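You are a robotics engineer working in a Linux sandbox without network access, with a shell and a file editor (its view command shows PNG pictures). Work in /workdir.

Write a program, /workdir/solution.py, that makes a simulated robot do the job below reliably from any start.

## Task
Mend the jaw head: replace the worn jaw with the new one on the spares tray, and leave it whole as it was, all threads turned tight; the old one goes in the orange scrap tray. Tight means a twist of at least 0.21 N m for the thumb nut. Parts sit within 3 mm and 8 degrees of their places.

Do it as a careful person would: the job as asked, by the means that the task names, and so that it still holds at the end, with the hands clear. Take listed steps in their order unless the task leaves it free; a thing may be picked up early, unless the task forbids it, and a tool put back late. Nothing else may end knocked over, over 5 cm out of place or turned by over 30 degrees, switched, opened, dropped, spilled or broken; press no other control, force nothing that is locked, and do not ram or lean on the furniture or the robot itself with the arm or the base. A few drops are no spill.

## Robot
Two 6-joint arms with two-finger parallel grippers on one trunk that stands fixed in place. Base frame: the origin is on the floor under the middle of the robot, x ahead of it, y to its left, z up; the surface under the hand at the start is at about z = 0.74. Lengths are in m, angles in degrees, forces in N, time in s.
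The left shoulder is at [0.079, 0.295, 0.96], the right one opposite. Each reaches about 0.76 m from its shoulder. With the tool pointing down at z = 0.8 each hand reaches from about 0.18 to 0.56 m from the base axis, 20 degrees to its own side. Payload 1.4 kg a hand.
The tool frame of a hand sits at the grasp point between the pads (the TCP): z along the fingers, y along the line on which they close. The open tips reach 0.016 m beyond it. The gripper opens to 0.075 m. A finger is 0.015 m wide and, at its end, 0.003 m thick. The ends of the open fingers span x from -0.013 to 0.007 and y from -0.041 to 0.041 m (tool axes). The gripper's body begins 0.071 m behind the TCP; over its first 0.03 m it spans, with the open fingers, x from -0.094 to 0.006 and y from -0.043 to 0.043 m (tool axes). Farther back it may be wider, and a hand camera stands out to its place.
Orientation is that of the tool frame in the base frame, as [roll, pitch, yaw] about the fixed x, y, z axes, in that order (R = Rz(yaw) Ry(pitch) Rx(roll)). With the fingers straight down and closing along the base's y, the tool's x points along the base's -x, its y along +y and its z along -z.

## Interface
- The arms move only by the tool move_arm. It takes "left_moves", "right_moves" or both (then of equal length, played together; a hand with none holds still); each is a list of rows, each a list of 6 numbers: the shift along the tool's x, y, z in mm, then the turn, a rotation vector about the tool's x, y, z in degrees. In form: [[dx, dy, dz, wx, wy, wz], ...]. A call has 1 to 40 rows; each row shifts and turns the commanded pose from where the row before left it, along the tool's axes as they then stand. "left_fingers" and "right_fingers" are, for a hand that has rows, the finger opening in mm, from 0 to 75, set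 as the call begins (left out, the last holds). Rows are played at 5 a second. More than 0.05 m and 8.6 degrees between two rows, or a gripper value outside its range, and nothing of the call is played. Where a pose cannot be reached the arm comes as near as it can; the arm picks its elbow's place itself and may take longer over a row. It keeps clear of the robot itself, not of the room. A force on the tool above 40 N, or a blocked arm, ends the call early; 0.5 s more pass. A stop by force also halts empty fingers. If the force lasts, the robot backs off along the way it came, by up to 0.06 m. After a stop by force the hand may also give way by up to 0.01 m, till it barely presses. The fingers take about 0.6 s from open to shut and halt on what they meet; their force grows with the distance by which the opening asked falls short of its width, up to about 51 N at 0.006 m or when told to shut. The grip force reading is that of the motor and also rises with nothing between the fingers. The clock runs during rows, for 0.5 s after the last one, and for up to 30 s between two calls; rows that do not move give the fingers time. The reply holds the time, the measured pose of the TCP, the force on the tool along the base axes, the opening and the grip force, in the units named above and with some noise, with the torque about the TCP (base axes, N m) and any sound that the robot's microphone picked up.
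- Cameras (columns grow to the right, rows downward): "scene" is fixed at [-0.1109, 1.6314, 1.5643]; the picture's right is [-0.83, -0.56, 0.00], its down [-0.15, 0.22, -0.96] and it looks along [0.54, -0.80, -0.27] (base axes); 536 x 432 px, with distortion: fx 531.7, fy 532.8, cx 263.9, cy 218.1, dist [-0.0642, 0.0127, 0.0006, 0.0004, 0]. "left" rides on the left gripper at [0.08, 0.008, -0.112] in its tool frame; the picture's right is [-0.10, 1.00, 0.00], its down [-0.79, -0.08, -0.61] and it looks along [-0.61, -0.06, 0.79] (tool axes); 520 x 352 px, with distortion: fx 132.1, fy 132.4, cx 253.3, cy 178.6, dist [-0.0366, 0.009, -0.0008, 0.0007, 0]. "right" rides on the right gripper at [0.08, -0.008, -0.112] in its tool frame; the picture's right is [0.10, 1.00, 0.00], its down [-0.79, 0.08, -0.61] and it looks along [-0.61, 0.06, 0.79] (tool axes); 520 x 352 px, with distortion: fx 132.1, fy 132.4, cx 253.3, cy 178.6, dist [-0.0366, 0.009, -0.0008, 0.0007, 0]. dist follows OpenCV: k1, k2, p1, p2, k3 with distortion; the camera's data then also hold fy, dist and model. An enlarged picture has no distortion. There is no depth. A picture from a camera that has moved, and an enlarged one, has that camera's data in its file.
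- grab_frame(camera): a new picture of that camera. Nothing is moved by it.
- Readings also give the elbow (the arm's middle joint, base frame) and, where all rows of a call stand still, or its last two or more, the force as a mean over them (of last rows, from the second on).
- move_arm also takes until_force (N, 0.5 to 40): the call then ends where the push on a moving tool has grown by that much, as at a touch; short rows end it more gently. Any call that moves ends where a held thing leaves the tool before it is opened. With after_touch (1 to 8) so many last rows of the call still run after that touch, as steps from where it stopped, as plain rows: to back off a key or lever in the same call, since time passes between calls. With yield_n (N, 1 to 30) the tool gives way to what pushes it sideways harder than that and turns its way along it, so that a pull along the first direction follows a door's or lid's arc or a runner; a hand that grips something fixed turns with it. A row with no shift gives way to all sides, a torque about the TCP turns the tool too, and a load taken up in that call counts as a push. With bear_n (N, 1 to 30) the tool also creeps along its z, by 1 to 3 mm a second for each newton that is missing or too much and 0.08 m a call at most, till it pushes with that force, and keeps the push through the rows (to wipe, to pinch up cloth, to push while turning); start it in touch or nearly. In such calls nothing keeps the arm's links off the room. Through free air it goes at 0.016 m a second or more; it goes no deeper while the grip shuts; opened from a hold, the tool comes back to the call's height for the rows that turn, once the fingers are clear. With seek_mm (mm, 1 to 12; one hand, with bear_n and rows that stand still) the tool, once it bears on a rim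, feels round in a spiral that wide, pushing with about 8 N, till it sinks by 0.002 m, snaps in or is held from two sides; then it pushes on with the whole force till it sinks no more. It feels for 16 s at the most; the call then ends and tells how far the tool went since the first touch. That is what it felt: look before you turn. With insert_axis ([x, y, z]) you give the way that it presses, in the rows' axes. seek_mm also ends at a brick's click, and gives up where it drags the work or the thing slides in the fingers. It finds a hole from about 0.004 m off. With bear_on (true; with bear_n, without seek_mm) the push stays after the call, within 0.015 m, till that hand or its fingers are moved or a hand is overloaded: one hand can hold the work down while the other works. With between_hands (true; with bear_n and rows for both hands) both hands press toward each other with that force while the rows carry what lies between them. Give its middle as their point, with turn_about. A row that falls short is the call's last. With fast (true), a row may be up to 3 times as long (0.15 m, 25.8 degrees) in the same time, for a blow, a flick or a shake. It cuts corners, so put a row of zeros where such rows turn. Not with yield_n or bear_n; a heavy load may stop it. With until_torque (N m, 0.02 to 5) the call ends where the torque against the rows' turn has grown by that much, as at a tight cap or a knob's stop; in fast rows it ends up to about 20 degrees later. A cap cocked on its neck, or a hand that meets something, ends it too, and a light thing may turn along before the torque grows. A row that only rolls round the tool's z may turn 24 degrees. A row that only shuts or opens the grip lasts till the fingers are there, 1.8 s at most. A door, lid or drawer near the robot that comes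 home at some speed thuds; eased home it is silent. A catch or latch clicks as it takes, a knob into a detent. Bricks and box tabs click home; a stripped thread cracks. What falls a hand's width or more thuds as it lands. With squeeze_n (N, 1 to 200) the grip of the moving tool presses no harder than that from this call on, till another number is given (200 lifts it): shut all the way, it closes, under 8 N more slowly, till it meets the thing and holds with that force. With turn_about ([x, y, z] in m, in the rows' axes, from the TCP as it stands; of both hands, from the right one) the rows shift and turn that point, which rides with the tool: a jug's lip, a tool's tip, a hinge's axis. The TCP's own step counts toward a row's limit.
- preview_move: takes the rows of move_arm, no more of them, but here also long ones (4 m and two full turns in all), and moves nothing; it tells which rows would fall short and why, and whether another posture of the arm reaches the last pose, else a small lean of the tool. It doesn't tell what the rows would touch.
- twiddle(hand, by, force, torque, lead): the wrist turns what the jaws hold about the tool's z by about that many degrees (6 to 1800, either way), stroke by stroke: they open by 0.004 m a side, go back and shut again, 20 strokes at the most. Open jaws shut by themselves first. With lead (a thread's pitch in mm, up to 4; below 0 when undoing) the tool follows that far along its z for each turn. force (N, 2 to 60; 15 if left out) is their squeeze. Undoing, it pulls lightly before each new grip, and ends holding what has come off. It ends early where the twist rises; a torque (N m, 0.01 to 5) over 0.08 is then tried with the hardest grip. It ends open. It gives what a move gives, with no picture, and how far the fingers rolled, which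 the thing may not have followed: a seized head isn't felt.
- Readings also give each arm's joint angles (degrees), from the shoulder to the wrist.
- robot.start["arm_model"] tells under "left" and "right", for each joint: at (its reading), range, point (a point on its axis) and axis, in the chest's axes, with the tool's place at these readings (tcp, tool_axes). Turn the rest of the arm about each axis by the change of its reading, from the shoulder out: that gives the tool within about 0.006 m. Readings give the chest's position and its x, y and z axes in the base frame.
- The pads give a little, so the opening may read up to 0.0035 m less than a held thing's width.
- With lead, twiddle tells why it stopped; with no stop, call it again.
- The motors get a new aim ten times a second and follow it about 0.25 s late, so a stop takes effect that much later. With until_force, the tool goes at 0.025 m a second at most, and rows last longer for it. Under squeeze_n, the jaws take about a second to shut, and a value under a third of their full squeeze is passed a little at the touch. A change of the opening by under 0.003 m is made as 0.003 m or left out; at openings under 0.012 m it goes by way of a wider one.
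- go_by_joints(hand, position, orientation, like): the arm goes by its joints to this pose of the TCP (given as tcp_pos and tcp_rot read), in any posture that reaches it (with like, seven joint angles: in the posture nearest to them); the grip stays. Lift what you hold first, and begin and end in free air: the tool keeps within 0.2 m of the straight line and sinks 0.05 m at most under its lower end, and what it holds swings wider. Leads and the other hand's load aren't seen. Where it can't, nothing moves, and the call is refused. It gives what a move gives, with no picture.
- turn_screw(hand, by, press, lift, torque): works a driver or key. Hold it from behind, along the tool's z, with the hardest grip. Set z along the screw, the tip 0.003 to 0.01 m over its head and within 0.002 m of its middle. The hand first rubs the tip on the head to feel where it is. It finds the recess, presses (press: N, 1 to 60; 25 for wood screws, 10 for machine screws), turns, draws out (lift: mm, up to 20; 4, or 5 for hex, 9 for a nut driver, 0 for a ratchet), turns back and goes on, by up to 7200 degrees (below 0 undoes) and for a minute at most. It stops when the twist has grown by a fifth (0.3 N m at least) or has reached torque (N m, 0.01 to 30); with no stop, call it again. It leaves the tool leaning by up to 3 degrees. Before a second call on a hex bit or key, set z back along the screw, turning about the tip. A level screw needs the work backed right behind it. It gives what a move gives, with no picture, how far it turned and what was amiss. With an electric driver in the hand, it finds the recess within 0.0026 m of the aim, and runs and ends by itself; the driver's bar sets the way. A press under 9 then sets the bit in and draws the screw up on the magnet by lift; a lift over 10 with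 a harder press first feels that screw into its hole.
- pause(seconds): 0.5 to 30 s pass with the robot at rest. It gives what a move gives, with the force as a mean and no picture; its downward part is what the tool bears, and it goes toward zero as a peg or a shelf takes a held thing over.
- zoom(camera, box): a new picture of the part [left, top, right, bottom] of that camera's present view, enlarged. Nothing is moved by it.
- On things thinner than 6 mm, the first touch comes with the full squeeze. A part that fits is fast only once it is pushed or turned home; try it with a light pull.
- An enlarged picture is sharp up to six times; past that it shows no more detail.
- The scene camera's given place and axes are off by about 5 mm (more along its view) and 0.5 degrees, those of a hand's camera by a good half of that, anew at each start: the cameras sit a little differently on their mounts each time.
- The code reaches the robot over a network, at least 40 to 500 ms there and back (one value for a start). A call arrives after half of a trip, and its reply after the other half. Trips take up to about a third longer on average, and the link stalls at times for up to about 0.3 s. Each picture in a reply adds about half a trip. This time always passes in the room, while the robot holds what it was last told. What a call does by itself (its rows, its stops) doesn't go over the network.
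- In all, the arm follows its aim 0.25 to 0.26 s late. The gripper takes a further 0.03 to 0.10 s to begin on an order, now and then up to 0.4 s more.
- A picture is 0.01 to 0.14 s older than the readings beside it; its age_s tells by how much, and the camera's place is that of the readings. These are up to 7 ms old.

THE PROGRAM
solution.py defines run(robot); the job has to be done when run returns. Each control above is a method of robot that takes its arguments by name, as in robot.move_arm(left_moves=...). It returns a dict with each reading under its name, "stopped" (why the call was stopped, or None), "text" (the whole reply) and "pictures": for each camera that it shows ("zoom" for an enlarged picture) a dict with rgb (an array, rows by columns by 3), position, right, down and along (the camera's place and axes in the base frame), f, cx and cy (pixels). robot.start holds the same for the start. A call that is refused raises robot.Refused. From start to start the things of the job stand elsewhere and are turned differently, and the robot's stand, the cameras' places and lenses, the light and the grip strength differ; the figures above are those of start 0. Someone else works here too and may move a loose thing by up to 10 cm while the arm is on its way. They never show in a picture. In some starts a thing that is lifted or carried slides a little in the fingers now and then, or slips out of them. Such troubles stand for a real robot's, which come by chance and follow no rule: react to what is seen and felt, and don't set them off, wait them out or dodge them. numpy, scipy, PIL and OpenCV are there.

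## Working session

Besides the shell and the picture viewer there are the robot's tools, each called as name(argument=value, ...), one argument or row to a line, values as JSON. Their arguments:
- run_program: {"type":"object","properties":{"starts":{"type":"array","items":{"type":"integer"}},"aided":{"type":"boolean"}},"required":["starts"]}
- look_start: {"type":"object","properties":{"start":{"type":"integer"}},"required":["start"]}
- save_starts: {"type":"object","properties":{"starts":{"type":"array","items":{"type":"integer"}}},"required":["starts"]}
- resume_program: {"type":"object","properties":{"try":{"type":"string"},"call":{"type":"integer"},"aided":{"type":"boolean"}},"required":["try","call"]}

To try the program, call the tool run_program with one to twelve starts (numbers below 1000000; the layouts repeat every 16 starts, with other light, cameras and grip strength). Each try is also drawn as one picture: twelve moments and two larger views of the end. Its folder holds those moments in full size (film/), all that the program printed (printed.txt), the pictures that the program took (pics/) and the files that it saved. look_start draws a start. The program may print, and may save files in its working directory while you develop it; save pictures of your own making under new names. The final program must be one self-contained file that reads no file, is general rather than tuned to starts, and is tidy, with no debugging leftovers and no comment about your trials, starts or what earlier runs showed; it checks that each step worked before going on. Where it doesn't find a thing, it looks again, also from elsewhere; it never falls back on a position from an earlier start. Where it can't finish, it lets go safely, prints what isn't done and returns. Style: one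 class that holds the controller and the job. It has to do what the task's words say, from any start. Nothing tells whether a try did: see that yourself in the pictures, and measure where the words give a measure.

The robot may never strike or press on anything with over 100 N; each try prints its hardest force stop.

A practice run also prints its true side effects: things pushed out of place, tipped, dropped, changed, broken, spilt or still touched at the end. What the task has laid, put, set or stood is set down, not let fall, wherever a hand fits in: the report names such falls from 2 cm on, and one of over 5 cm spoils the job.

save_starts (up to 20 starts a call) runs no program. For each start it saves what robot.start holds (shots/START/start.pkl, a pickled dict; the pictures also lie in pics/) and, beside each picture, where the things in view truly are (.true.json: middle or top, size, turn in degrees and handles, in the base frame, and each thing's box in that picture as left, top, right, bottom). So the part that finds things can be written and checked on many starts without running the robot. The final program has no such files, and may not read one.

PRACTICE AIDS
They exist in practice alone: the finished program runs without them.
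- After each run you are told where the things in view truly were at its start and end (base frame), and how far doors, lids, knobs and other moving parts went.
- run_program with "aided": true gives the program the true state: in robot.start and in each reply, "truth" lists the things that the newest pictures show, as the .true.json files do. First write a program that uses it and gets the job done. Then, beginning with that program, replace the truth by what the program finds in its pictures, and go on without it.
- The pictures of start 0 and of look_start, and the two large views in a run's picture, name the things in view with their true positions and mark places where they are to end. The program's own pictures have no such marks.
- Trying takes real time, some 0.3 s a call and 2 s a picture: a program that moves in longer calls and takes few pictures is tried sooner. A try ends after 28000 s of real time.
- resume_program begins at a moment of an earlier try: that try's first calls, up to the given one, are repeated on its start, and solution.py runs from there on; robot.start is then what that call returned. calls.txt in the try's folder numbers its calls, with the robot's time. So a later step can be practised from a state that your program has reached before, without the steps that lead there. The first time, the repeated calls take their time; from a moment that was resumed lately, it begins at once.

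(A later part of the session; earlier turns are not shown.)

```bash
cd /workdir && ls dev && cat dev/x12.py | cut -c1-300 | head -60
```

```text
again.py
ba.py
base.py
bias.py
build.py
dbg.py
dig.sh
ed.py
fallsim.py
final.py
fing.py
fit_fingers.py
fit_open.py
fit_open2.py
full.py
gen.py
gen_test.py
geo.py
hugsim.py
job.py
job_013.py
job_018.py
job_019.py
job_023.py
job_024.py
job_025.py
job_026.py
job_030.py
job_old.py
kin.py
lus.py
parts.py
parts_013.py
parts_019.py
parts_024.py
parts_030.py
plansim.py
seg.sh
settle_stats.py
sheet.py
solution_028.py
solution_030.py
tools.py
tr.sh
trunk.py
vis.py
vis_013.py
vis_019.py
vis_024.py
x1.py
x10.py
x11.py
x12.py
x2.py
x3.py
x4.py
x5.py
x6.py
x7.py
x8.py
x9.py
MODEL = {"left": {"at": [14.35, 10.84, 0.01, 89.92, 79.21, 90.24, 14.34], "range": [[-148.0, 173.0], [-88.0, 118.0], [0.0, 0.0], [2.0, 175.0], [-88.0, 88.0], [2.0, 178.0], [-118.0, 118.0]], "point": [[0.06, 0.3, -0.0409], [0.0794, 0.295, 0.0], [0.0794, 0.295, 0.0], [0.1275, 0.2827, 0.2593], [0.3715,
@guarded
def run(robot):
    l = robot.grab_frame(camera='left'); r = robot.grab_frame(camera='right')
    class R:
        start = dict(r, arm_model=MODEL, pictures=dict(left=l['pictures']['left'], right=r['pictures']['right']))
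        def __getattr__(s, k): return getattr(robot, k)
    job = Dbg(R()); job.robot.n = 435; job.step_number = 11
    for nut, p in zip(job.nuts, ([-70, 30, 0], [-14, 180, 0])): nut.seated, nut.lost, nut.pose = False, True, frame(p)
    job.carry_out('survey', job.survey); job.carry_out('find', lambda: job.find(job.nuts[1])); job.checkpoint('11')
    for nut in job.nuts: job.carry_out(nut.name, lambda: job.screw_on(nut))
    job.park(job.active)
```

```bash
cd /workdir && cat dev/build.py dev/final.py && wc -l dev/job.py dev/parts.py dev/vis.py
```

```text
import sys,re
def body(f): return re.sub(r'^from (vis|parts|job) import \*\n','',open('/workdir/dev/'+f).read(),flags=re.M)
blob='None'; first=0
if len(sys.argv)>2:
    n,b=open(sys.argv[2]).read().split(); blob=repr(b); print('resume at call',n)
    m=re.search(r'ck_(\d+)',sys.argv[2]); first=int(m.group(1)) if m else 0
src=body('vis.py')+body('parts.py')+body('job.py')+'\n'+body('dbg.py')+'\nBLOB = '+blob+'\nFIRST = %d\n'%first+open(sys.argv[1]).read()
open('/workdir/solution.py','w').write(src); compile(src,'solution.py','exec')
"""strips the debug hooks and joins the sources into the final solution.py"""
import ast, re, sys
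HOOKS=('log','show','state','noted','traced','checkpoint')
def body(f): return re.sub(r'^from (vis|parts|job) import \*\n','',open('/workdir/dev/'+f).read(),flags=re.M)
src=body('vis.py')+'\n\n'+body('parts.py')+'\n\n'+body('job.py')
lines=src.split('\n'); drop=set()
for n in ast.walk(ast.parse(src)):
    hook=isinstance(n,ast.Expr) and isinstance(n.value,ast.Call) and isinstance(n.value.func,ast.Attribute) and n.value.func.attr in HOOKS and getattr(n.value.func.value,'id','')=='self'
    if hook or isinstance(n,ast.FunctionDef) and n.name in HOOKS: drop|=set(range(n.lineno-1,n.end_lineno))
src='\n'.join(l for i,l in enumerate(lines) if i not in drop).rstrip()+'\n\n\ndef run(robot):\n    JawHeadJob(robot).run()\n'
src=re.sub(r'\n{4,}','\n\n\n',src)
out=sys.argv[1] if len(sys.argv)>1 else '/workdir/solution.py'
open(out,'w').write(src); tree=ast.parse(src)
# lint
names=[n.id for n in ast.walk(tree) if isinstance(n,ast.Name) and isinstance(n.ctx,ast.Load)]+[n.attr for n in ast.walk(tree) if isinstance(n,ast.Attribute)]
for n in ast.walk(tree):
    if isinstance(n,ast.FunctionDef):
        if n.name not in names and n.name not in('__init__',): print('unused def',n.name)
        loads={m.id for m in ast.walk(n) if isinstance(m,ast.Name) and isinstance(m.ctx,ast.Load)}
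        for m in ast.walk(n):
            if isinstance(m,ast.Name) and isinstance(m.ctx,ast.Store) and m.id not in loads and m.id!='_': print('unused local',n.name,m.id)
        for a in n.args.args:
            if a.arg not in loads and a.arg!='self': print('unused arg',n.name,a.arg)
for n in tree.body:
    if isinstance(n,ast.Assign):
        for m in ast.walk(n.targets[0]):
            if isinstance(m,ast.Name) and m.id not in names: print('unused const',m.id)
L=src.split('\n'); print(len(L),'lines; over 130:',sum(len(l)>130 for l in L),'over 120:',sum(len(l)>120 for l in L),'max',max(map(len,L)))
  1348 dev/job.py
   175 dev/parts.py
   474 dev/vis.py
  1997 total
```

```bash
cd /workdir && sed -n 1,520p dev/job.py
```

```text
from parts import *

# ---------------------------------------------------------------- the robot and the job

SIDES = ('left', 'right')
JOINTS = [0, 1, 3, 4, 5, 6]                             # of the seven readings, those that belong to a real joint
ELBOW_RANGE = (22, 140)                                 # short of both the stretched and the folded arm
STIFFNESS = np.array([80.0, 80, 80, 10, 10, 10])        # of the joints, N m per radian
WIGGLE = np.array([0.8, 0.7, -0.9, 1.5, 1.5, 1.5])      # degrees that shake each joint out of its friction
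BODY_FRONT, BODY_TOP = 188, 867                         # the robot's own body, in the base frame
HAND_BALLS = (((-44, 0, -87), 47), ((-15, 0, -35), 36), ((80, 0, -112), 10), ((0, 0, 0), 25))
CAMERA_HOUSING = prism(rect(9, 108, -35, 35), -150, -92)

TILTS = (20, 12, 28, 4, 36, 43)                         # of the fingers in a grasp, the handiest first
ODD_TILTS = (-10, -25, -45, 51, -135, 141, -70, 110, -60, 120, -85, 95, -100, 80, -115, 65, 47, -42, 137, -132)
AIM_SHIFTS = ((0, 0), (-1.8, 0), (0, 0), (1.8, 0), (-1, 1.5), (-1, -1.5), (-3.5, 0))
STROKES = ((10, 85), (15, 72), (20, 60), (25, 55), (28, 48), (32, 40))      # tilt and half swing round a nut
MAP_HALF, MAP_CELL = 450, 5                             # the map of the bare table
MOST_SAG = np.array([8, 8, 8, 2.5, 2.5, 2.5])           # more than this is an obstacle, not the joints' friction
TRAVEL_HEIGHT = 135
FINGERTIP, SHUT_GAPS = (2, 0, 16), (10, 6, 3)            # the shut fingers' end, and openings that stand for margins
NUT_OPENING = 42
HARD_GRIP, LIGHT_GRIP = 100, 30                         # N
TIGHT, TWIST_AIMED = 0.21, 0.34                         # N m


class JawHeadJob:
    """Mends the jaw head. Poses are 4 x 4 matrices in mm, in the head's own frame unless they say otherwise."""

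    def __init__(self, robot):
        self.robot = robot
        self.reading = robot.start
        self.head = frame([0, 0, 740])
        self.arms = [self.make_arm(side) for side in SIDES]
        self.worker = self.active = self.worn = None
        self.sightings = []
        self.bare = np.zeros((2 * MAP_HALF // MAP_CELL + 1,) * 2, bool)
        self.parts = []
        self.jaws = [self.add_part(f'jaw {k + 1}', 'jaw', jaw_seat(angle)) for k, angle in enumerate(POCKETS)]
        self.ring = self.add_part('cam ring', 'ring', frame([0, 0, 56]))
        self.bridge = self.add_part('funnel bridge', 'bridge', frame([0, 0, 65]))
        self.nuts = [self.add_part(f'{side} thumb nut', 'nut', frame([0, y, 73]))
                     for side, y in zip(('right', 'left'), STUDS)]
        self.new = self.add_part('new jaw', 'jaw')
        self.spares = self.make_tray('spares tray', 'green', 135, 117, 16)
        self.scrap = self.make_tray('scrap tray', 'orange', 146, 116, 30)

    def add_part(self, name, kind, seat=None):
        part = SimpleNamespace(name=name, kind=kind, seat=seat, pose=seat, seated=seat is not None, lost=seat is None,
                               dropped=False, barred=[], box=box_of(KINDS[kind]['shape']), **KINDS[kind])
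        self.parts.append(part)
        return part

    def make_tray(self, name, colour, length, width, height):
        box = np.array([[-length / 2, -width / 2, 0], [length / 2, width / 2, height]])
        rim = shape([loop(rect(*box[:, 0] + [d, -d], *box[:, 1] + [d, -d]), height) for d in (1, 6)])
        return SimpleNamespace(name=name, colour=colour, box=box, shape=rim, pose=None, whole=False, area=2500.0)

    def make_arm(self, side):
        """An arm's model and state. offsets: the errors of its joint readings; fix: the tool's remaining error at the
        last look; sag: how far it rests off its command; mount, grip: the tool in the camera, the part in the tool."""
        model = self.robot.start['arm_model'][side]
        chest = frame(np.array(self.reading['chest position']) * 1000, R=np.array(self.reading['chest axes']).T)
        axes = np.array(model['axis'])[JOINTS] @ chest[:3, :3].T
        tcp = chest @ frame(np.array(model['tcp']) * 1000, R=np.array(model['tool_axes']).T)
        arm = SimpleNamespace(side=side, rest=np.array(model['at'])[JOINTS],
                              limits=np.array(model['range'], float)[JOINTS] + [1, -1],
                              points=apply(chest, np.array(model['point'])[JOINTS] * 1000),
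                              axes=axes / np.linalg.norm(axes, axis=1)[:, None],
                              tcp=frame(tcp[:3, 3], R=Rotation.from_matrix(tcp[:3, :3]).as_matrix()),
                              offsets=np.zeros(6), fix=np.zeros(6), sag=np.zeros(6),
                              shut=False, held=None, grip=None, load=0.0, finger_shots=[], measured=False)
        arm.limits[2] = ELBOW_RANGE
        arm.command = self.read_pose(arm)
        arm.q = self.read_joints(arm)
        arm.lens = dict(self.robot.start['pictures'][side])
        arm.mount = arm.given_mount = inv(camera_pose(arm.lens)) @ arm.command
        return arm

    # ------------------------------------------------------------ readings

    def read_pose(self, arm):
        R = Rotation.from_euler('xyz', self.reading[arm.side + '_tcp_rot'], degrees=True).as_matrix()
        return frame(np.array(self.reading[arm.side + '_tcp_pos']) * 1000, R=R)

    def read_joints(self, arm):
        return inverse(arm, self.read_pose(arm), np.array(self.reading[arm.side + '_joint angles'])[JOINTS])[0]

    def gap(self, arm):
        return self.reading[arm.side + '_finger_gap'] * 1000

    def torque(self, arm):
        """The torque on the tool about the vertical (N m); a nut that resists tightening makes it positive."""
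        return self.reading[arm.side + '_ft_torque'][2]

    def modelled(self, arm, q):
        """Where the arm's model puts the tool at these readings."""
        return inv(self.head) @ forward(arm, q + arm.offsets)[0]

    def tool(self, arm):
        """Where the tool truly is, as far as the readings and the last look tell."""
        return nudged(self.modelled(arm, self.read_joints(arm)), arm.fix)

    def droop(self, arm, q):
        """How far the soft joints give under the weight in the hand (degrees)."""
        if not arm.load:
            return np.zeros(6)
        T, J = forward(arm, q)
        force = np.array([0, 0, -arm.load])
        moment = np.cross(T[:3, :3] @ apply(arm.grip, arm.held.middle), force)
        return np.degrees((np.degrees(J[:3].T @ force) + J[3:].T @ moment) / 1000 / STIFFNESS)

    def aim(self, arm):
        """Where the tool should come to rest with its present command."""
        return nudged(self.modelled(arm, arm.q + self.droop(arm, arm.q)), arm.fix + arm.sag)

    def lag(self, arm):
        """How far the tool is off its aim; it grows when the hand presses or pulls on something."""
        return difference(self.tool(arm), self.aim(arm))

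    def camera(self, arm):
        return self.tool(arm) @ inv(arm.mount)

    def azimuth(self, arm, point):
        """The direction of a point as seen from the arm's shoulder."""
        d = np.asarray(point)[:3] - apply(inv(self.head), arm.points[0])
        return np.degrees(np.arctan2(d[1], d[0]))

    def span(self, arm, point):
        """The level distance of a point from the arm's shoulder."""
        return np.linalg.norm((np.asarray(point)[:3] - apply(inv(self.head), arm.points[0]))[:2])

    def place_of(self, part):
        return next((self.tool(arm) @ arm.grip for arm in self.arms if arm.held is part), part.pose)

    # ------------------------------------------------------------ moving

    def solve(self, arm, T, near=None):
        """Motor angles that bring the tool to T, and the room left to the joints' limits."""
        if near is None:
            swing = wrap(self.azimuth(arm, T[:3, 3]) + heading(self.head))
            roll = wrap(bearing(T) + heading(self.head) - swing)
            near = np.array([swing * arm.axes[0, 2], 25, 70, 60, 90, roll * np.sign(arm.axes[5, 2])])
        give = arm.offsets + self.droop(arm, near)
        q, miss = inverse(arm, self.head @ nudged(T, -arm.fix - arm.sag), near + give, *(arm.limits.T + give))
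        q = q - arm.offsets - self.droop(arm, q)
        return q, -miss if miss else min((q - arm.limits[:, 0]).min(), (arm.limits[:, 1] - q).min())

    def play(self, arm, path, fingers=None, **options):
        """Sends the arm through a list of motor angles; tells whether it got to their end.

        The rows are rounded as the robot rounds them, or its command would drift away from the one kept here."""
        if fingers is not None:
            options[arm.side + '_fingers'], arm.shut = float(fingers), fingers == 0
        path = np.clip(path, *(arm.limits.T + [[-0.5], [0.5]]))
        path = [q for step in zip([arm.q, *path], path) for q in halved(arm, *step)]
        for start in range(0, len(path), 40):
            rows, pose = [], arm.command
            for q in path[start:start + 40]:
                step = twist(inv(pose) @ forward(arm, q)[0])
                rows.append([*step[:3].round(1).tolist(), *step[3:].round(2).tolist()])
                pose = pose @ untwist(rows[-1])
            self.reading = self.robot.move_arm(**{arm.side + '_moves': rows}, **options)
            stopped = self.reading['stopped'] or 'out of reach' in self.reading['text']
            arm.command, arm.q = (self.read_pose(arm), self.read_joints(arm)) if stopped else (pose, q)
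            self.noted(arm)
            if arm.held is not None and self.gap(arm) < width_in(arm.held, inv(arm.grip)) - 5:
                part = self.let_go(arm)
                part.dropped = True
                raise self.lose(part, 'slipped out of the fingers')
            if stopped and ('until_torque' in options or 'until_force' in options):
                return False
            if stopped:
                raise RuntimeError(f'the {arm.side} arm was stopped on its way')
        return True

    def lose(self, part, how):
        """Marks the part as one to search for, and gives the error that tells why."""
        part.lost, part.seated = True, False
        return RuntimeError(f'the {part.name} {how}')

    def line(self, arm, poses, speed=30.0, spin=7.5, slack=30.0):
        """Motor angles along straight lines through the poses; the wrist turns the way that stays within its range."""
        path, q, A = [], arm.q, self.aim(arm)
        for B in poses:
            out = [self.azimuth(arm, T[:3, 3]) for T in (A, B)]
            swing = wrap(bearing(B) - out[1]) - wrap(bearing(A) - out[0]) + wrap(out[1] - out[0])
            rest = difference(frame(yaw=-swing) @ B, A)[3:]
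            shift = B[:3, 3] - A[:3, 3]
            n = int(np.ceil(max(np.linalg.norm(shift) / speed, np.hypot(swing, np.linalg.norm(rest)) / spin, 1e-3)))
            for s in np.arange(1, n + 1) / n:
                R = frame(yaw=s * swing) @ turn(s * rest) @ A
                q, room = self.solve(arm, frame(A[:3, 3] + s * shift, R=R[:3, :3]), q)
                if room < -slack:
                    raise RuntimeError(f'the {arm.side} arm does not reach far enough')
                path.append(q)
            A = B
        return path

    def move(self, arm, *poses, settle=False, speed=30.0, fingers=None, **options):
        """A settled move ends with a dying wiggle, which leaves every joint in the middle of its friction and play."""
        path = self.line(arm, poses, speed)
        path.append(path[-1])
        if settle:
            wiggle = [WIGGLE * size * (-1) ** k for k, size in enumerate(np.linspace(1.5, 0.2, 16))]
            path += [path[-1] + swing for swing in wiggle] + [path[-1]] * 2
        arrived = self.play(arm, path, fingers, **options)
        if settle:
            lag = self.lag(arm)
            arm.sag = np.clip(arm.sag + lag * (0.8 if np.linalg.norm(lag[:3]) > 4.5 else 0.4), -MOST_SAG, MOST_SAG)
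        return arrived

    def set_fingers(self, arm, opening, rows=4, **options):
        self.play(arm, [arm.q] * rows, opening, **options)

    def in_base(self, arm, x, y, z, yaw, tilt):
        """A pose given in the base frame, with y and yaw counted toward the arm's own side."""
        out = 1 if arm.side == 'left' else -1
        return inv(self.head) @ pointing([x, out * y, z], out * yaw, tilt)

    def call_up(self, arm):
        """Makes this arm the one at work: the other makes way, and an arm that has not worked yet is measured."""
        if self.active is not arm:
            if self.active is not None:
                self.park(self.active)
            self.active = arm
        if not arm.measured:
            self.study_head(arm)

    def aloft(self, T):
        """The pose lifted until the fingers clear the head and the hand clears the robot's body."""
        return raised(T, max(0, TRAVEL_HEIGHT - T[2, 3], TRAVEL_HEIGHT + 60 - apply(T, HAND_BALLS[0][0])[2]))

    def crossing(self, arm, goal):
        """The way to above the goal at a safe height: straight, or else as evenly turning joints would go."""
        ends = [self.aloft(T) for T in (self.aim(arm), goal)]
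        try:
            self.line(arm, ends, slack=8.0)
            return ends
        except RuntimeError:
            between = np.linspace(self.solve(arm, ends[0], arm.q)[0], self.solve(arm, ends[1])[0], 7)[1:-1]
            return [ends[0], *[self.aloft(self.modelled(arm, q)) for q in between], ends[1]]

    def travel(self, arm, goal, **options):
        """Up to a safe height, across and down."""
        start = self.aim(arm)
        near = np.linalg.norm((goal - start)[:2, 3]) < 15 and abs(wrap(bearing(goal) - bearing(start))) < 10
        way = [] if near else self.crossing(arm, goal)
        self.move(arm, *way, goal, speed=30.0 if arm.held is None else 15.0, **options)

    def park(self, arm):
        self.travel(arm, self.in_base(arm, 290, 400, 960, 10, 20))

    # ------------------------------------------------------------ looking

    def snap(self, arm, points, least=44.0):
        """An enlarged picture that takes in the points."""
        P = apply(inv(self.camera(arm)), points)
        uv = pixels(arm.lens, P[P[:, 2] > 15] if (P[:, 2] > 15).any() else np.array([[0, 0, 1.0]]))
        size = np.array(arm.lens['rgb'].shape[1::-1], float)
        low, high = np.clip(uv.min(0), 0, size), np.clip(uv.max(0), 0, size)
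        half = size / size[0] * np.clip(((high - low + 6) / 2 * size[0] / size).max(), least, size[0] / 2)
        middle = np.clip((low + high) / 2, half, size - half)
        box = [int(round(v)) for v in (*(middle - half), *(middle + half))]
        return self.robot.zoom(camera=arm.side, box=box)['pictures']['zoom']

    def wide(self, arm):
        return self.robot.grab_frame(camera=arm.side)['pictures'][arm.side]

    def hand_in_view(self, arm):
        return moved_solids(gripper_solids(round(self.gap(arm), 1)), arm.mount)

    def blockers(self, arm, part=None):
        """The solids, in the camera's frame, that may hide the part, or else the head."""
        view = inv(self.camera(arm))
        solids = self.hand_in_view(arm)
        if part is not None:
            solids += moved_solids(BASE['solids'], view)
        for other in self.parts:
            if other is not part and not other.lost and (part is not None or not other.seated):
                solids += moved_solids(other.shape['solids'], view @ self.place_of(other))
        return solids

    def head_shape(self):
        return merge((BASE, np.eye(4)), *[(p.shape, p.pose) for p in self.parts if p.seated and not p.lost])

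    def fits(self, pic, view, s, guesses, blockers, radius, step, keep=4, colour=None, **options):
        """The fits that start from the search's likeliest poses, the best first: pose (world), share, count."""
        reach = float(np.clip(1.2 * step * pic['f'] / max(40, (view @ guesses[0])[2, 3]), 3, 12))
        likeliest = search(pic, view, s, guesses, lattice(radius, step), step, blockers, keep, colour)
        found = [refine([(pic, s)], view @ T, blockers, reach, **options) for T in likeliest]
        found.sort(key=quality, reverse=True)
        return [(inv(view) @ T, share, count) for T, share, count in found] or [(guesses[0], 0.0, 0)]

    def look_at_head(self, arm, doubt=0.0, note=False):
        """Measures where the tool truly is from a picture of the head, and gives that picture."""
        s = self.head_shape()
        pic = self.snap(arm, prism_corners(rect(-62, 78, -100, 100), 0, 90))
        view, blockers = inv(self.camera(arm)), self.blockers(arm)
        T, share, count = refine([(pic, s)], view, blockers, 7)
        if share < 0.75 or doubt:
            guesses = [frame([0, 0, z], yaw) for z in (-9, 0, 9) for yaw in (-4, 0, 4)]
            found = self.fits(pic, view, s, guesses, blockers, max(doubt, 16), 4)[0]
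            if found[1] > share:
                T, share, count = view @ found[0], *found[1:]
        self.log('head', arm.side, round(share, 2), count, twist(inv(view) @ T))
        self.show('head', pic, T, s, blockers)
        if share < 0.66 or count < 100:
            return None
        q = self.read_joints(arm)
        if note:
            self.sightings.append((arm, q, inv(T)))
            self.calibrate()
        arm.fix = difference(inv(T) @ arm.mount, self.modelled(arm, q))
        return pic

    def look_at_fingers(self, arm):
        """Measures how the camera sits on the hand."""
        gap = self.gap(arm)
        pic = self.snap(arm, apply(self.tool(arm), [[6, y * (gap / 2 + 14), z] for y in (-1, 1) for z in (26, -42)]))
        arm.finger_shots.append((pic, finger_shape(gap)))
        shifts = ([3, 0, -4], [-3, 0, 4], [3, 0, 2], [-3, 0, -2], [0, 3, 0], [0, -3, 0])
        fits = [refine(arm.finger_shots, T, reach=12, give=(3, 3, 4, .3, .3, .3), anchor=arm.given_mount)
                for T in [arm.mount] + [arm.given_mount @ frame(d) for d in shifts]]
        arm.mount, share, _ = max(fits, key=lambda f: f[1])
        self.log('fingers', arm.side, round(share, 2), twist(inv(arm.given_mount) @ arm.mount))
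        return share

    def close_up(self, arm, part, pose, margin):
        """An enlarged picture of the part at this pose."""
        margins = margin * np.vstack([np.eye(3), -np.eye(3)])
        return self.snap(arm, np.vstack([points_of(part, pose) + d for d in margins]))

    def leeway(self, pose, give=(8, 8, 5, 1, 1, 8)):
        """How far a part that lies level may be off (mm, degrees), in its own axes."""
        return np.sqrt(np.square(np.reshape(give, (2, 3))) @ np.square(pose[:3, :3])).ravel()

    def measure(self, arm, part, give=None):
        """Fits the part's pose in a close picture; tells whether it was found about where it was expected."""
        held = arm.held is part
        view, blockers, guess = inv(self.camera(arm)), self.blockers(arm, part), self.place_of(part)
        give = np.array(give, float) if give else np.full(6, 5.0) if held else self.leeway(guess)
        pic = self.close_up(arm, part, guess, 8)
        T, share, count = refine([(pic, part.shape)], view @ guess, blockers, 10, give)
        if share < 0.8:
            swings = [self.tool(arm)[:3, 1] * a for a in (-24, -16, -8, 8, 16, 24)] if held else []
            swings += [(0, 0, a) for a in (-8, 0, 8)]
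            guesses = [raised(tipped(guess, apply(guess, part.pad), s), z) for s in swings for z in (-8, -4, 0, 4, 8)]
            found = self.fits(pic, view, part.shape, guesses, blockers, min(14, 2 * give[0]), 2, give=give)[0]
            if found[1] > share + 0.03:
                T, share, count = view @ found[0], *found[1:]
        self.log('measure', part.name, round(share, 2), count, twist(inv(view @ guess) @ T), 'at', twist(inv(view) @ T))
        self.show(part.name, pic, T, part.shape, blockers)
        if share < 0.64 or count < 20:
            return False
        if part.kind == 'nut' and not (held or part.seated):
            flipped = refine([(pic, part.shape)], spun(part, T, [0, 180, 0]), blockers, 6, give)
            self.log('flipped', flipped[1:])
            if merit(flipped) > merit((T, share, count)) + 6:
                return False
        part.pose = inv(view) @ T
        if held:
            arm.grip = inv(arm.mount) @ T
        return True

    def calibrate(self):
        """Fits the head's place and the joints' offsets to all sightings of the head."""
        def misfit(x):
            head = frame(x[:3], x[3])
            rows = [x[4:] / 2.0, [(x[2] - 740) / 5.0]]
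            for arm, q, camera in self.sightings:
                offsets = x[4 + 6 * SIDES.index(arm.side):][:6]
                rows.append(difference(head @ camera @ arm.mount, forward(arm, q + offsets)[0]) / [1, 1, 1, .2, .2, .2])
            return np.concatenate(rows)

        guess = np.r_[self.head[:3, 3], heading(self.head), self.arms[0].offsets, self.arms[1].offsets]
        x = least_squares(misfit, guess, method='lm').x
        self.head = frame(x[:3], x[3])
        for k, arm in enumerate(self.arms):
            arm.offsets, arm.fix = x[4 + 6 * k:10 + 6 * k], np.zeros(6)
        self.log('calib', x, np.abs(misfit(x)[13:]).max())

    # ------------------------------------------------------------ getting to know the bench

    def find_head(self):
        """Looks over the table for the red base plate and checks each red patch against the head's shape."""
        s = self.head_shape()
        for y, yaw in ((230, -10), (330, 15), (160, -35)):
            for arm in self.arms:
                self.move(arm, self.in_base(arm, 330, y, 990, yaw, 22))
            patches_seen = []
            for arm in self.arms:
                for pose, _, area in patches(self.wide(arm), self.camera(arm), 'red', [450, 0], 520, [20], 5, 45):
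                    if 3000 < area < 40000 and self.span(arm, pose[:3, 3]) < 620:
                        patches_seen.append((self.span(arm, pose[:3, 3]), arm, pose[:3, 3]))
            for _, arm, p in sorted(patches_seen, key=lambda f: f[0])[:3]:
                pic = self.snap(arm, prism_corners(rect(-135, 135, -135, 135), 0, 60) + [p[0], p[1], 0])
                view, blockers = inv(self.camera(arm)), self.blockers(arm)
                guesses = [frame([p[0], p[1], 0], a) for a in range(0, 360, 6)]
                rough = self.fits(pic, view, s, guesses, blockers, 54, 6)[0]
                guesses = [frame([*rough[0][:2, 3], z], heading(rough[0]) + a)
                           for z in (-20, -10, 0, 10, 20) for a in (-3, 0, 3)]
                fine = self.fits(pic, view, s, guesses, blockers, 28, 4)[0]
                found, share, count = max(rough, fine, key=lambda f: f[1])
                self.log('find', arm.side, p, share, count, twist(found))
                self.show('find', pic, view @ found, s, blockers)
                if share > 0.66 and count > 150:
                    self.sightings.append((arm, self.read_joints(arm), inv(view @ found)))
                    self.head = self.head @ frame([*found[:2, 3], 0], heading(found))
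                    self.calibrate()
                    return
        raise RuntimeError('the jaw head was not found')

    def study_head(self, arm):
        """Looks at the head from several sides, which gives the errors of this arm and of its camera."""
        reach, out = self.span(arm, np.zeros(3)), self.azimuth(arm, np.zeros(3))
        if reach < 530:
            stands = [(-40, 0, 190, 0, 20), (0, 10, 160, 50, 20), (0, -10, 160, -50, 20), (-90, 0, 150, 0, 15)]
        else:
            stands = [(430 - reach, 0, 220, 0, 20), (470 - reach, -50, 170, 20, 28), (440 - reach, 60, 170, -25, 22)]
        seen, share, arm.finger_shots = 0, 0.0, []
        for k, (x, y, z, yaw, tilt) in enumerate(stands):
            self.travel(arm, frame(yaw=out) @ pointing([x, y, z], yaw, tilt), settle=True, fingers=(60, 30, 45, 75)[k])
            share = self.look_at_fingers(arm)
            if self.look_at_head(arm, doubt=0 if seen else 40, note=True) is not None:
                seen += 1
                self.scan(arm)
        if seen < 2 or share < 0.5:
            raise RuntimeError(f'the {arm.side} hand could not be measured against the head')
        own = [s for s in self.sightings if s[0] is arm]
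        self.sightings = [s for s in self.sightings if s[0] is not arm] + own[-seen:]
        self.calibrate()
        arm.measured = True

    def scan(self, arm):
        """Notes where the table is bare, and where the trays stand, by their colours."""
        pic, camera = self.wide(arm), self.camera(arm)
        mask, seen, grid = plan_view(pic, camera, plain(pic), (0, 0), MAP_HALF, MAP_CELL, 0)
        mask = (mask > 0.9) & seen & (np.linalg.norm(grid - camera[:3, 3], axis=-1) < 2.2 * camera[2, 3])
        mask[mask] = ~hidden(apply(inv(camera), grid[mask]), np.zeros(3), self.hand_in_view(arm))
        labels = cv2.connectedComponents(mask.astype(np.uint8), connectivity=4)[1]
        beside_head = labels[mask & (box_distance(grid, np.eye(4), HEAD_BOX) < 60)]
        if len(beside_head):
            self.bare |= labels == np.bincount(beside_head).argmax()
        for tray in (self.spares, self.scrap):
            heights = [1, tray.box[1, 2] - 1]
            for pose, sides, area in patches(pic, camera, tray.colour, (0, 0), MAP_HALF + 120, heights, 3, 24):
                whole = np.abs(sides - 2 * tray.box[1, :2]).max() < 9 and area > 6000
                better = whole or not tray.whole and tray.area < area < 20000
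                if better and min(self.span(a, pose[:3, 3]) for a in self.arms) < 750:
                    tray.pose, tray.whole, tray.area = pose, whole, area
                    self.log('patch', tray.name, twist(pose), sides, whole)
        self.show('scan', pic, inv(camera), BASE, [])

    def survey(self):
        """Finds the head, gives the work on it to the nearer arm, and finds both trays."""
        if self.worker is None:
            self.find_head()
            self.worker, self.active = sorted(self.arms, key=lambda arm: self.span(arm, np.zeros(3)))
        self.call_up(self.worker)
        for tray in (self.spares, self.scrap):
            if not tray.whole:
                self.find_tray(tray)

    def nearest_arm(self, point):
        arm = min(self.arms, key=lambda arm: self.span(arm, point) - 100 * (arm is self.active))
        self.call_up(arm)
        return arm

    def find_tray(self, tray):
        """Looks for a tray where it was last seen, and else all over the table."""
        places = [] if tray.pose is None else [tray.pose[:3, 3]]
        tray.whole, tray.area = False, 2500.0
        for place in places + [apply(inv(self.head), [480, y, 740]) for y in (-150, -400, 150, 400)] + places:
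            arm = self.nearest_arm(place)
            for stand in self.stands_over(arm, place)[:3 if tray.pose is not None else 1]:
                self.travel(arm, stand, fingers=75)
                self.scan(arm)
                if tray.whole:
                    return
        raise RuntimeError(f'the {tray.name} was not found')

    def find_new_jaw(self):
        self.find_tray(self.spares)
        self.new.pose = raised(self.spares.pose, TRAY_FLOOR)
        self.find(self.new)

    def stands_over(self, arm, middle):
        """Poses from which the camera has the table round this point in view; none is behind the head."""
        span, out = self.span(arm, middle), self.azimuth(arm, middle)
        level_with_head = span + (10 - middle[0]) / max(np.cos(np.radians(out)), 0.1)
        ahead, tilt = np.clip(min(span - 40, level_with_head), 260, 470) - span, np.interp(span, [220, 500], [0, 24])
        poses = [frame([*middle[:2], 0], out) @ pointing([ahead + x, y, z], yaw, tilt)
                 for x, y, z, yaw in ((0, 0, 165, 0), (0, -40, 165, 30), (0, 40, 165, -30), (-50, 0, 230, 0))]
        return [T for T in poses if self.solve(arm, T)[1] > 3 and self.clear_of_body(T)]

    def find(self, part):
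        """Searches for a loose part from several sides of its last known place, then ever farther from it."""
        last = part.pose[:3, 3] * [1, 1, 0]
        places = [last + d for d in sorted(lattice(400, 170), key=np.linalg.norm)]
        places = [p for p in places[1:]
                  if apply(self.head, p)[0] > 160 and min(self.span(arm, p) for arm in self.arms) < 620]
        near = [p for p in places if np.linalg.norm(p - last) < 250]
        tour = [(last, slice(0, 2)), *[(p, slice(0, 1)) for p in near],
                (last, slice(2, 4)), *[(p, slice(1, 2)) for p in places]]
        for place, views in tour:
            arm = self.nearest_arm(place)
            for stand in self.stands_over(arm, place)[views]:
                self.travel(arm, stand, settle=True, fingers=75)
                self.scan(arm)
                eye = self.camera(arm)[:3, 3]
                for fits in self.sightings_of(arm, part, place):
                    pose = self.confirm(arm, part, fits, eye)
                    if pose is not None:
                        return self.note_found(part, pose)
        raise RuntimeError(f'the {part.name} was not found')

    def sightings_of(self, arm, part, place):
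        """The things near the place that may be the part, the likeliest first, each as a list of fits."""
        found = []
```

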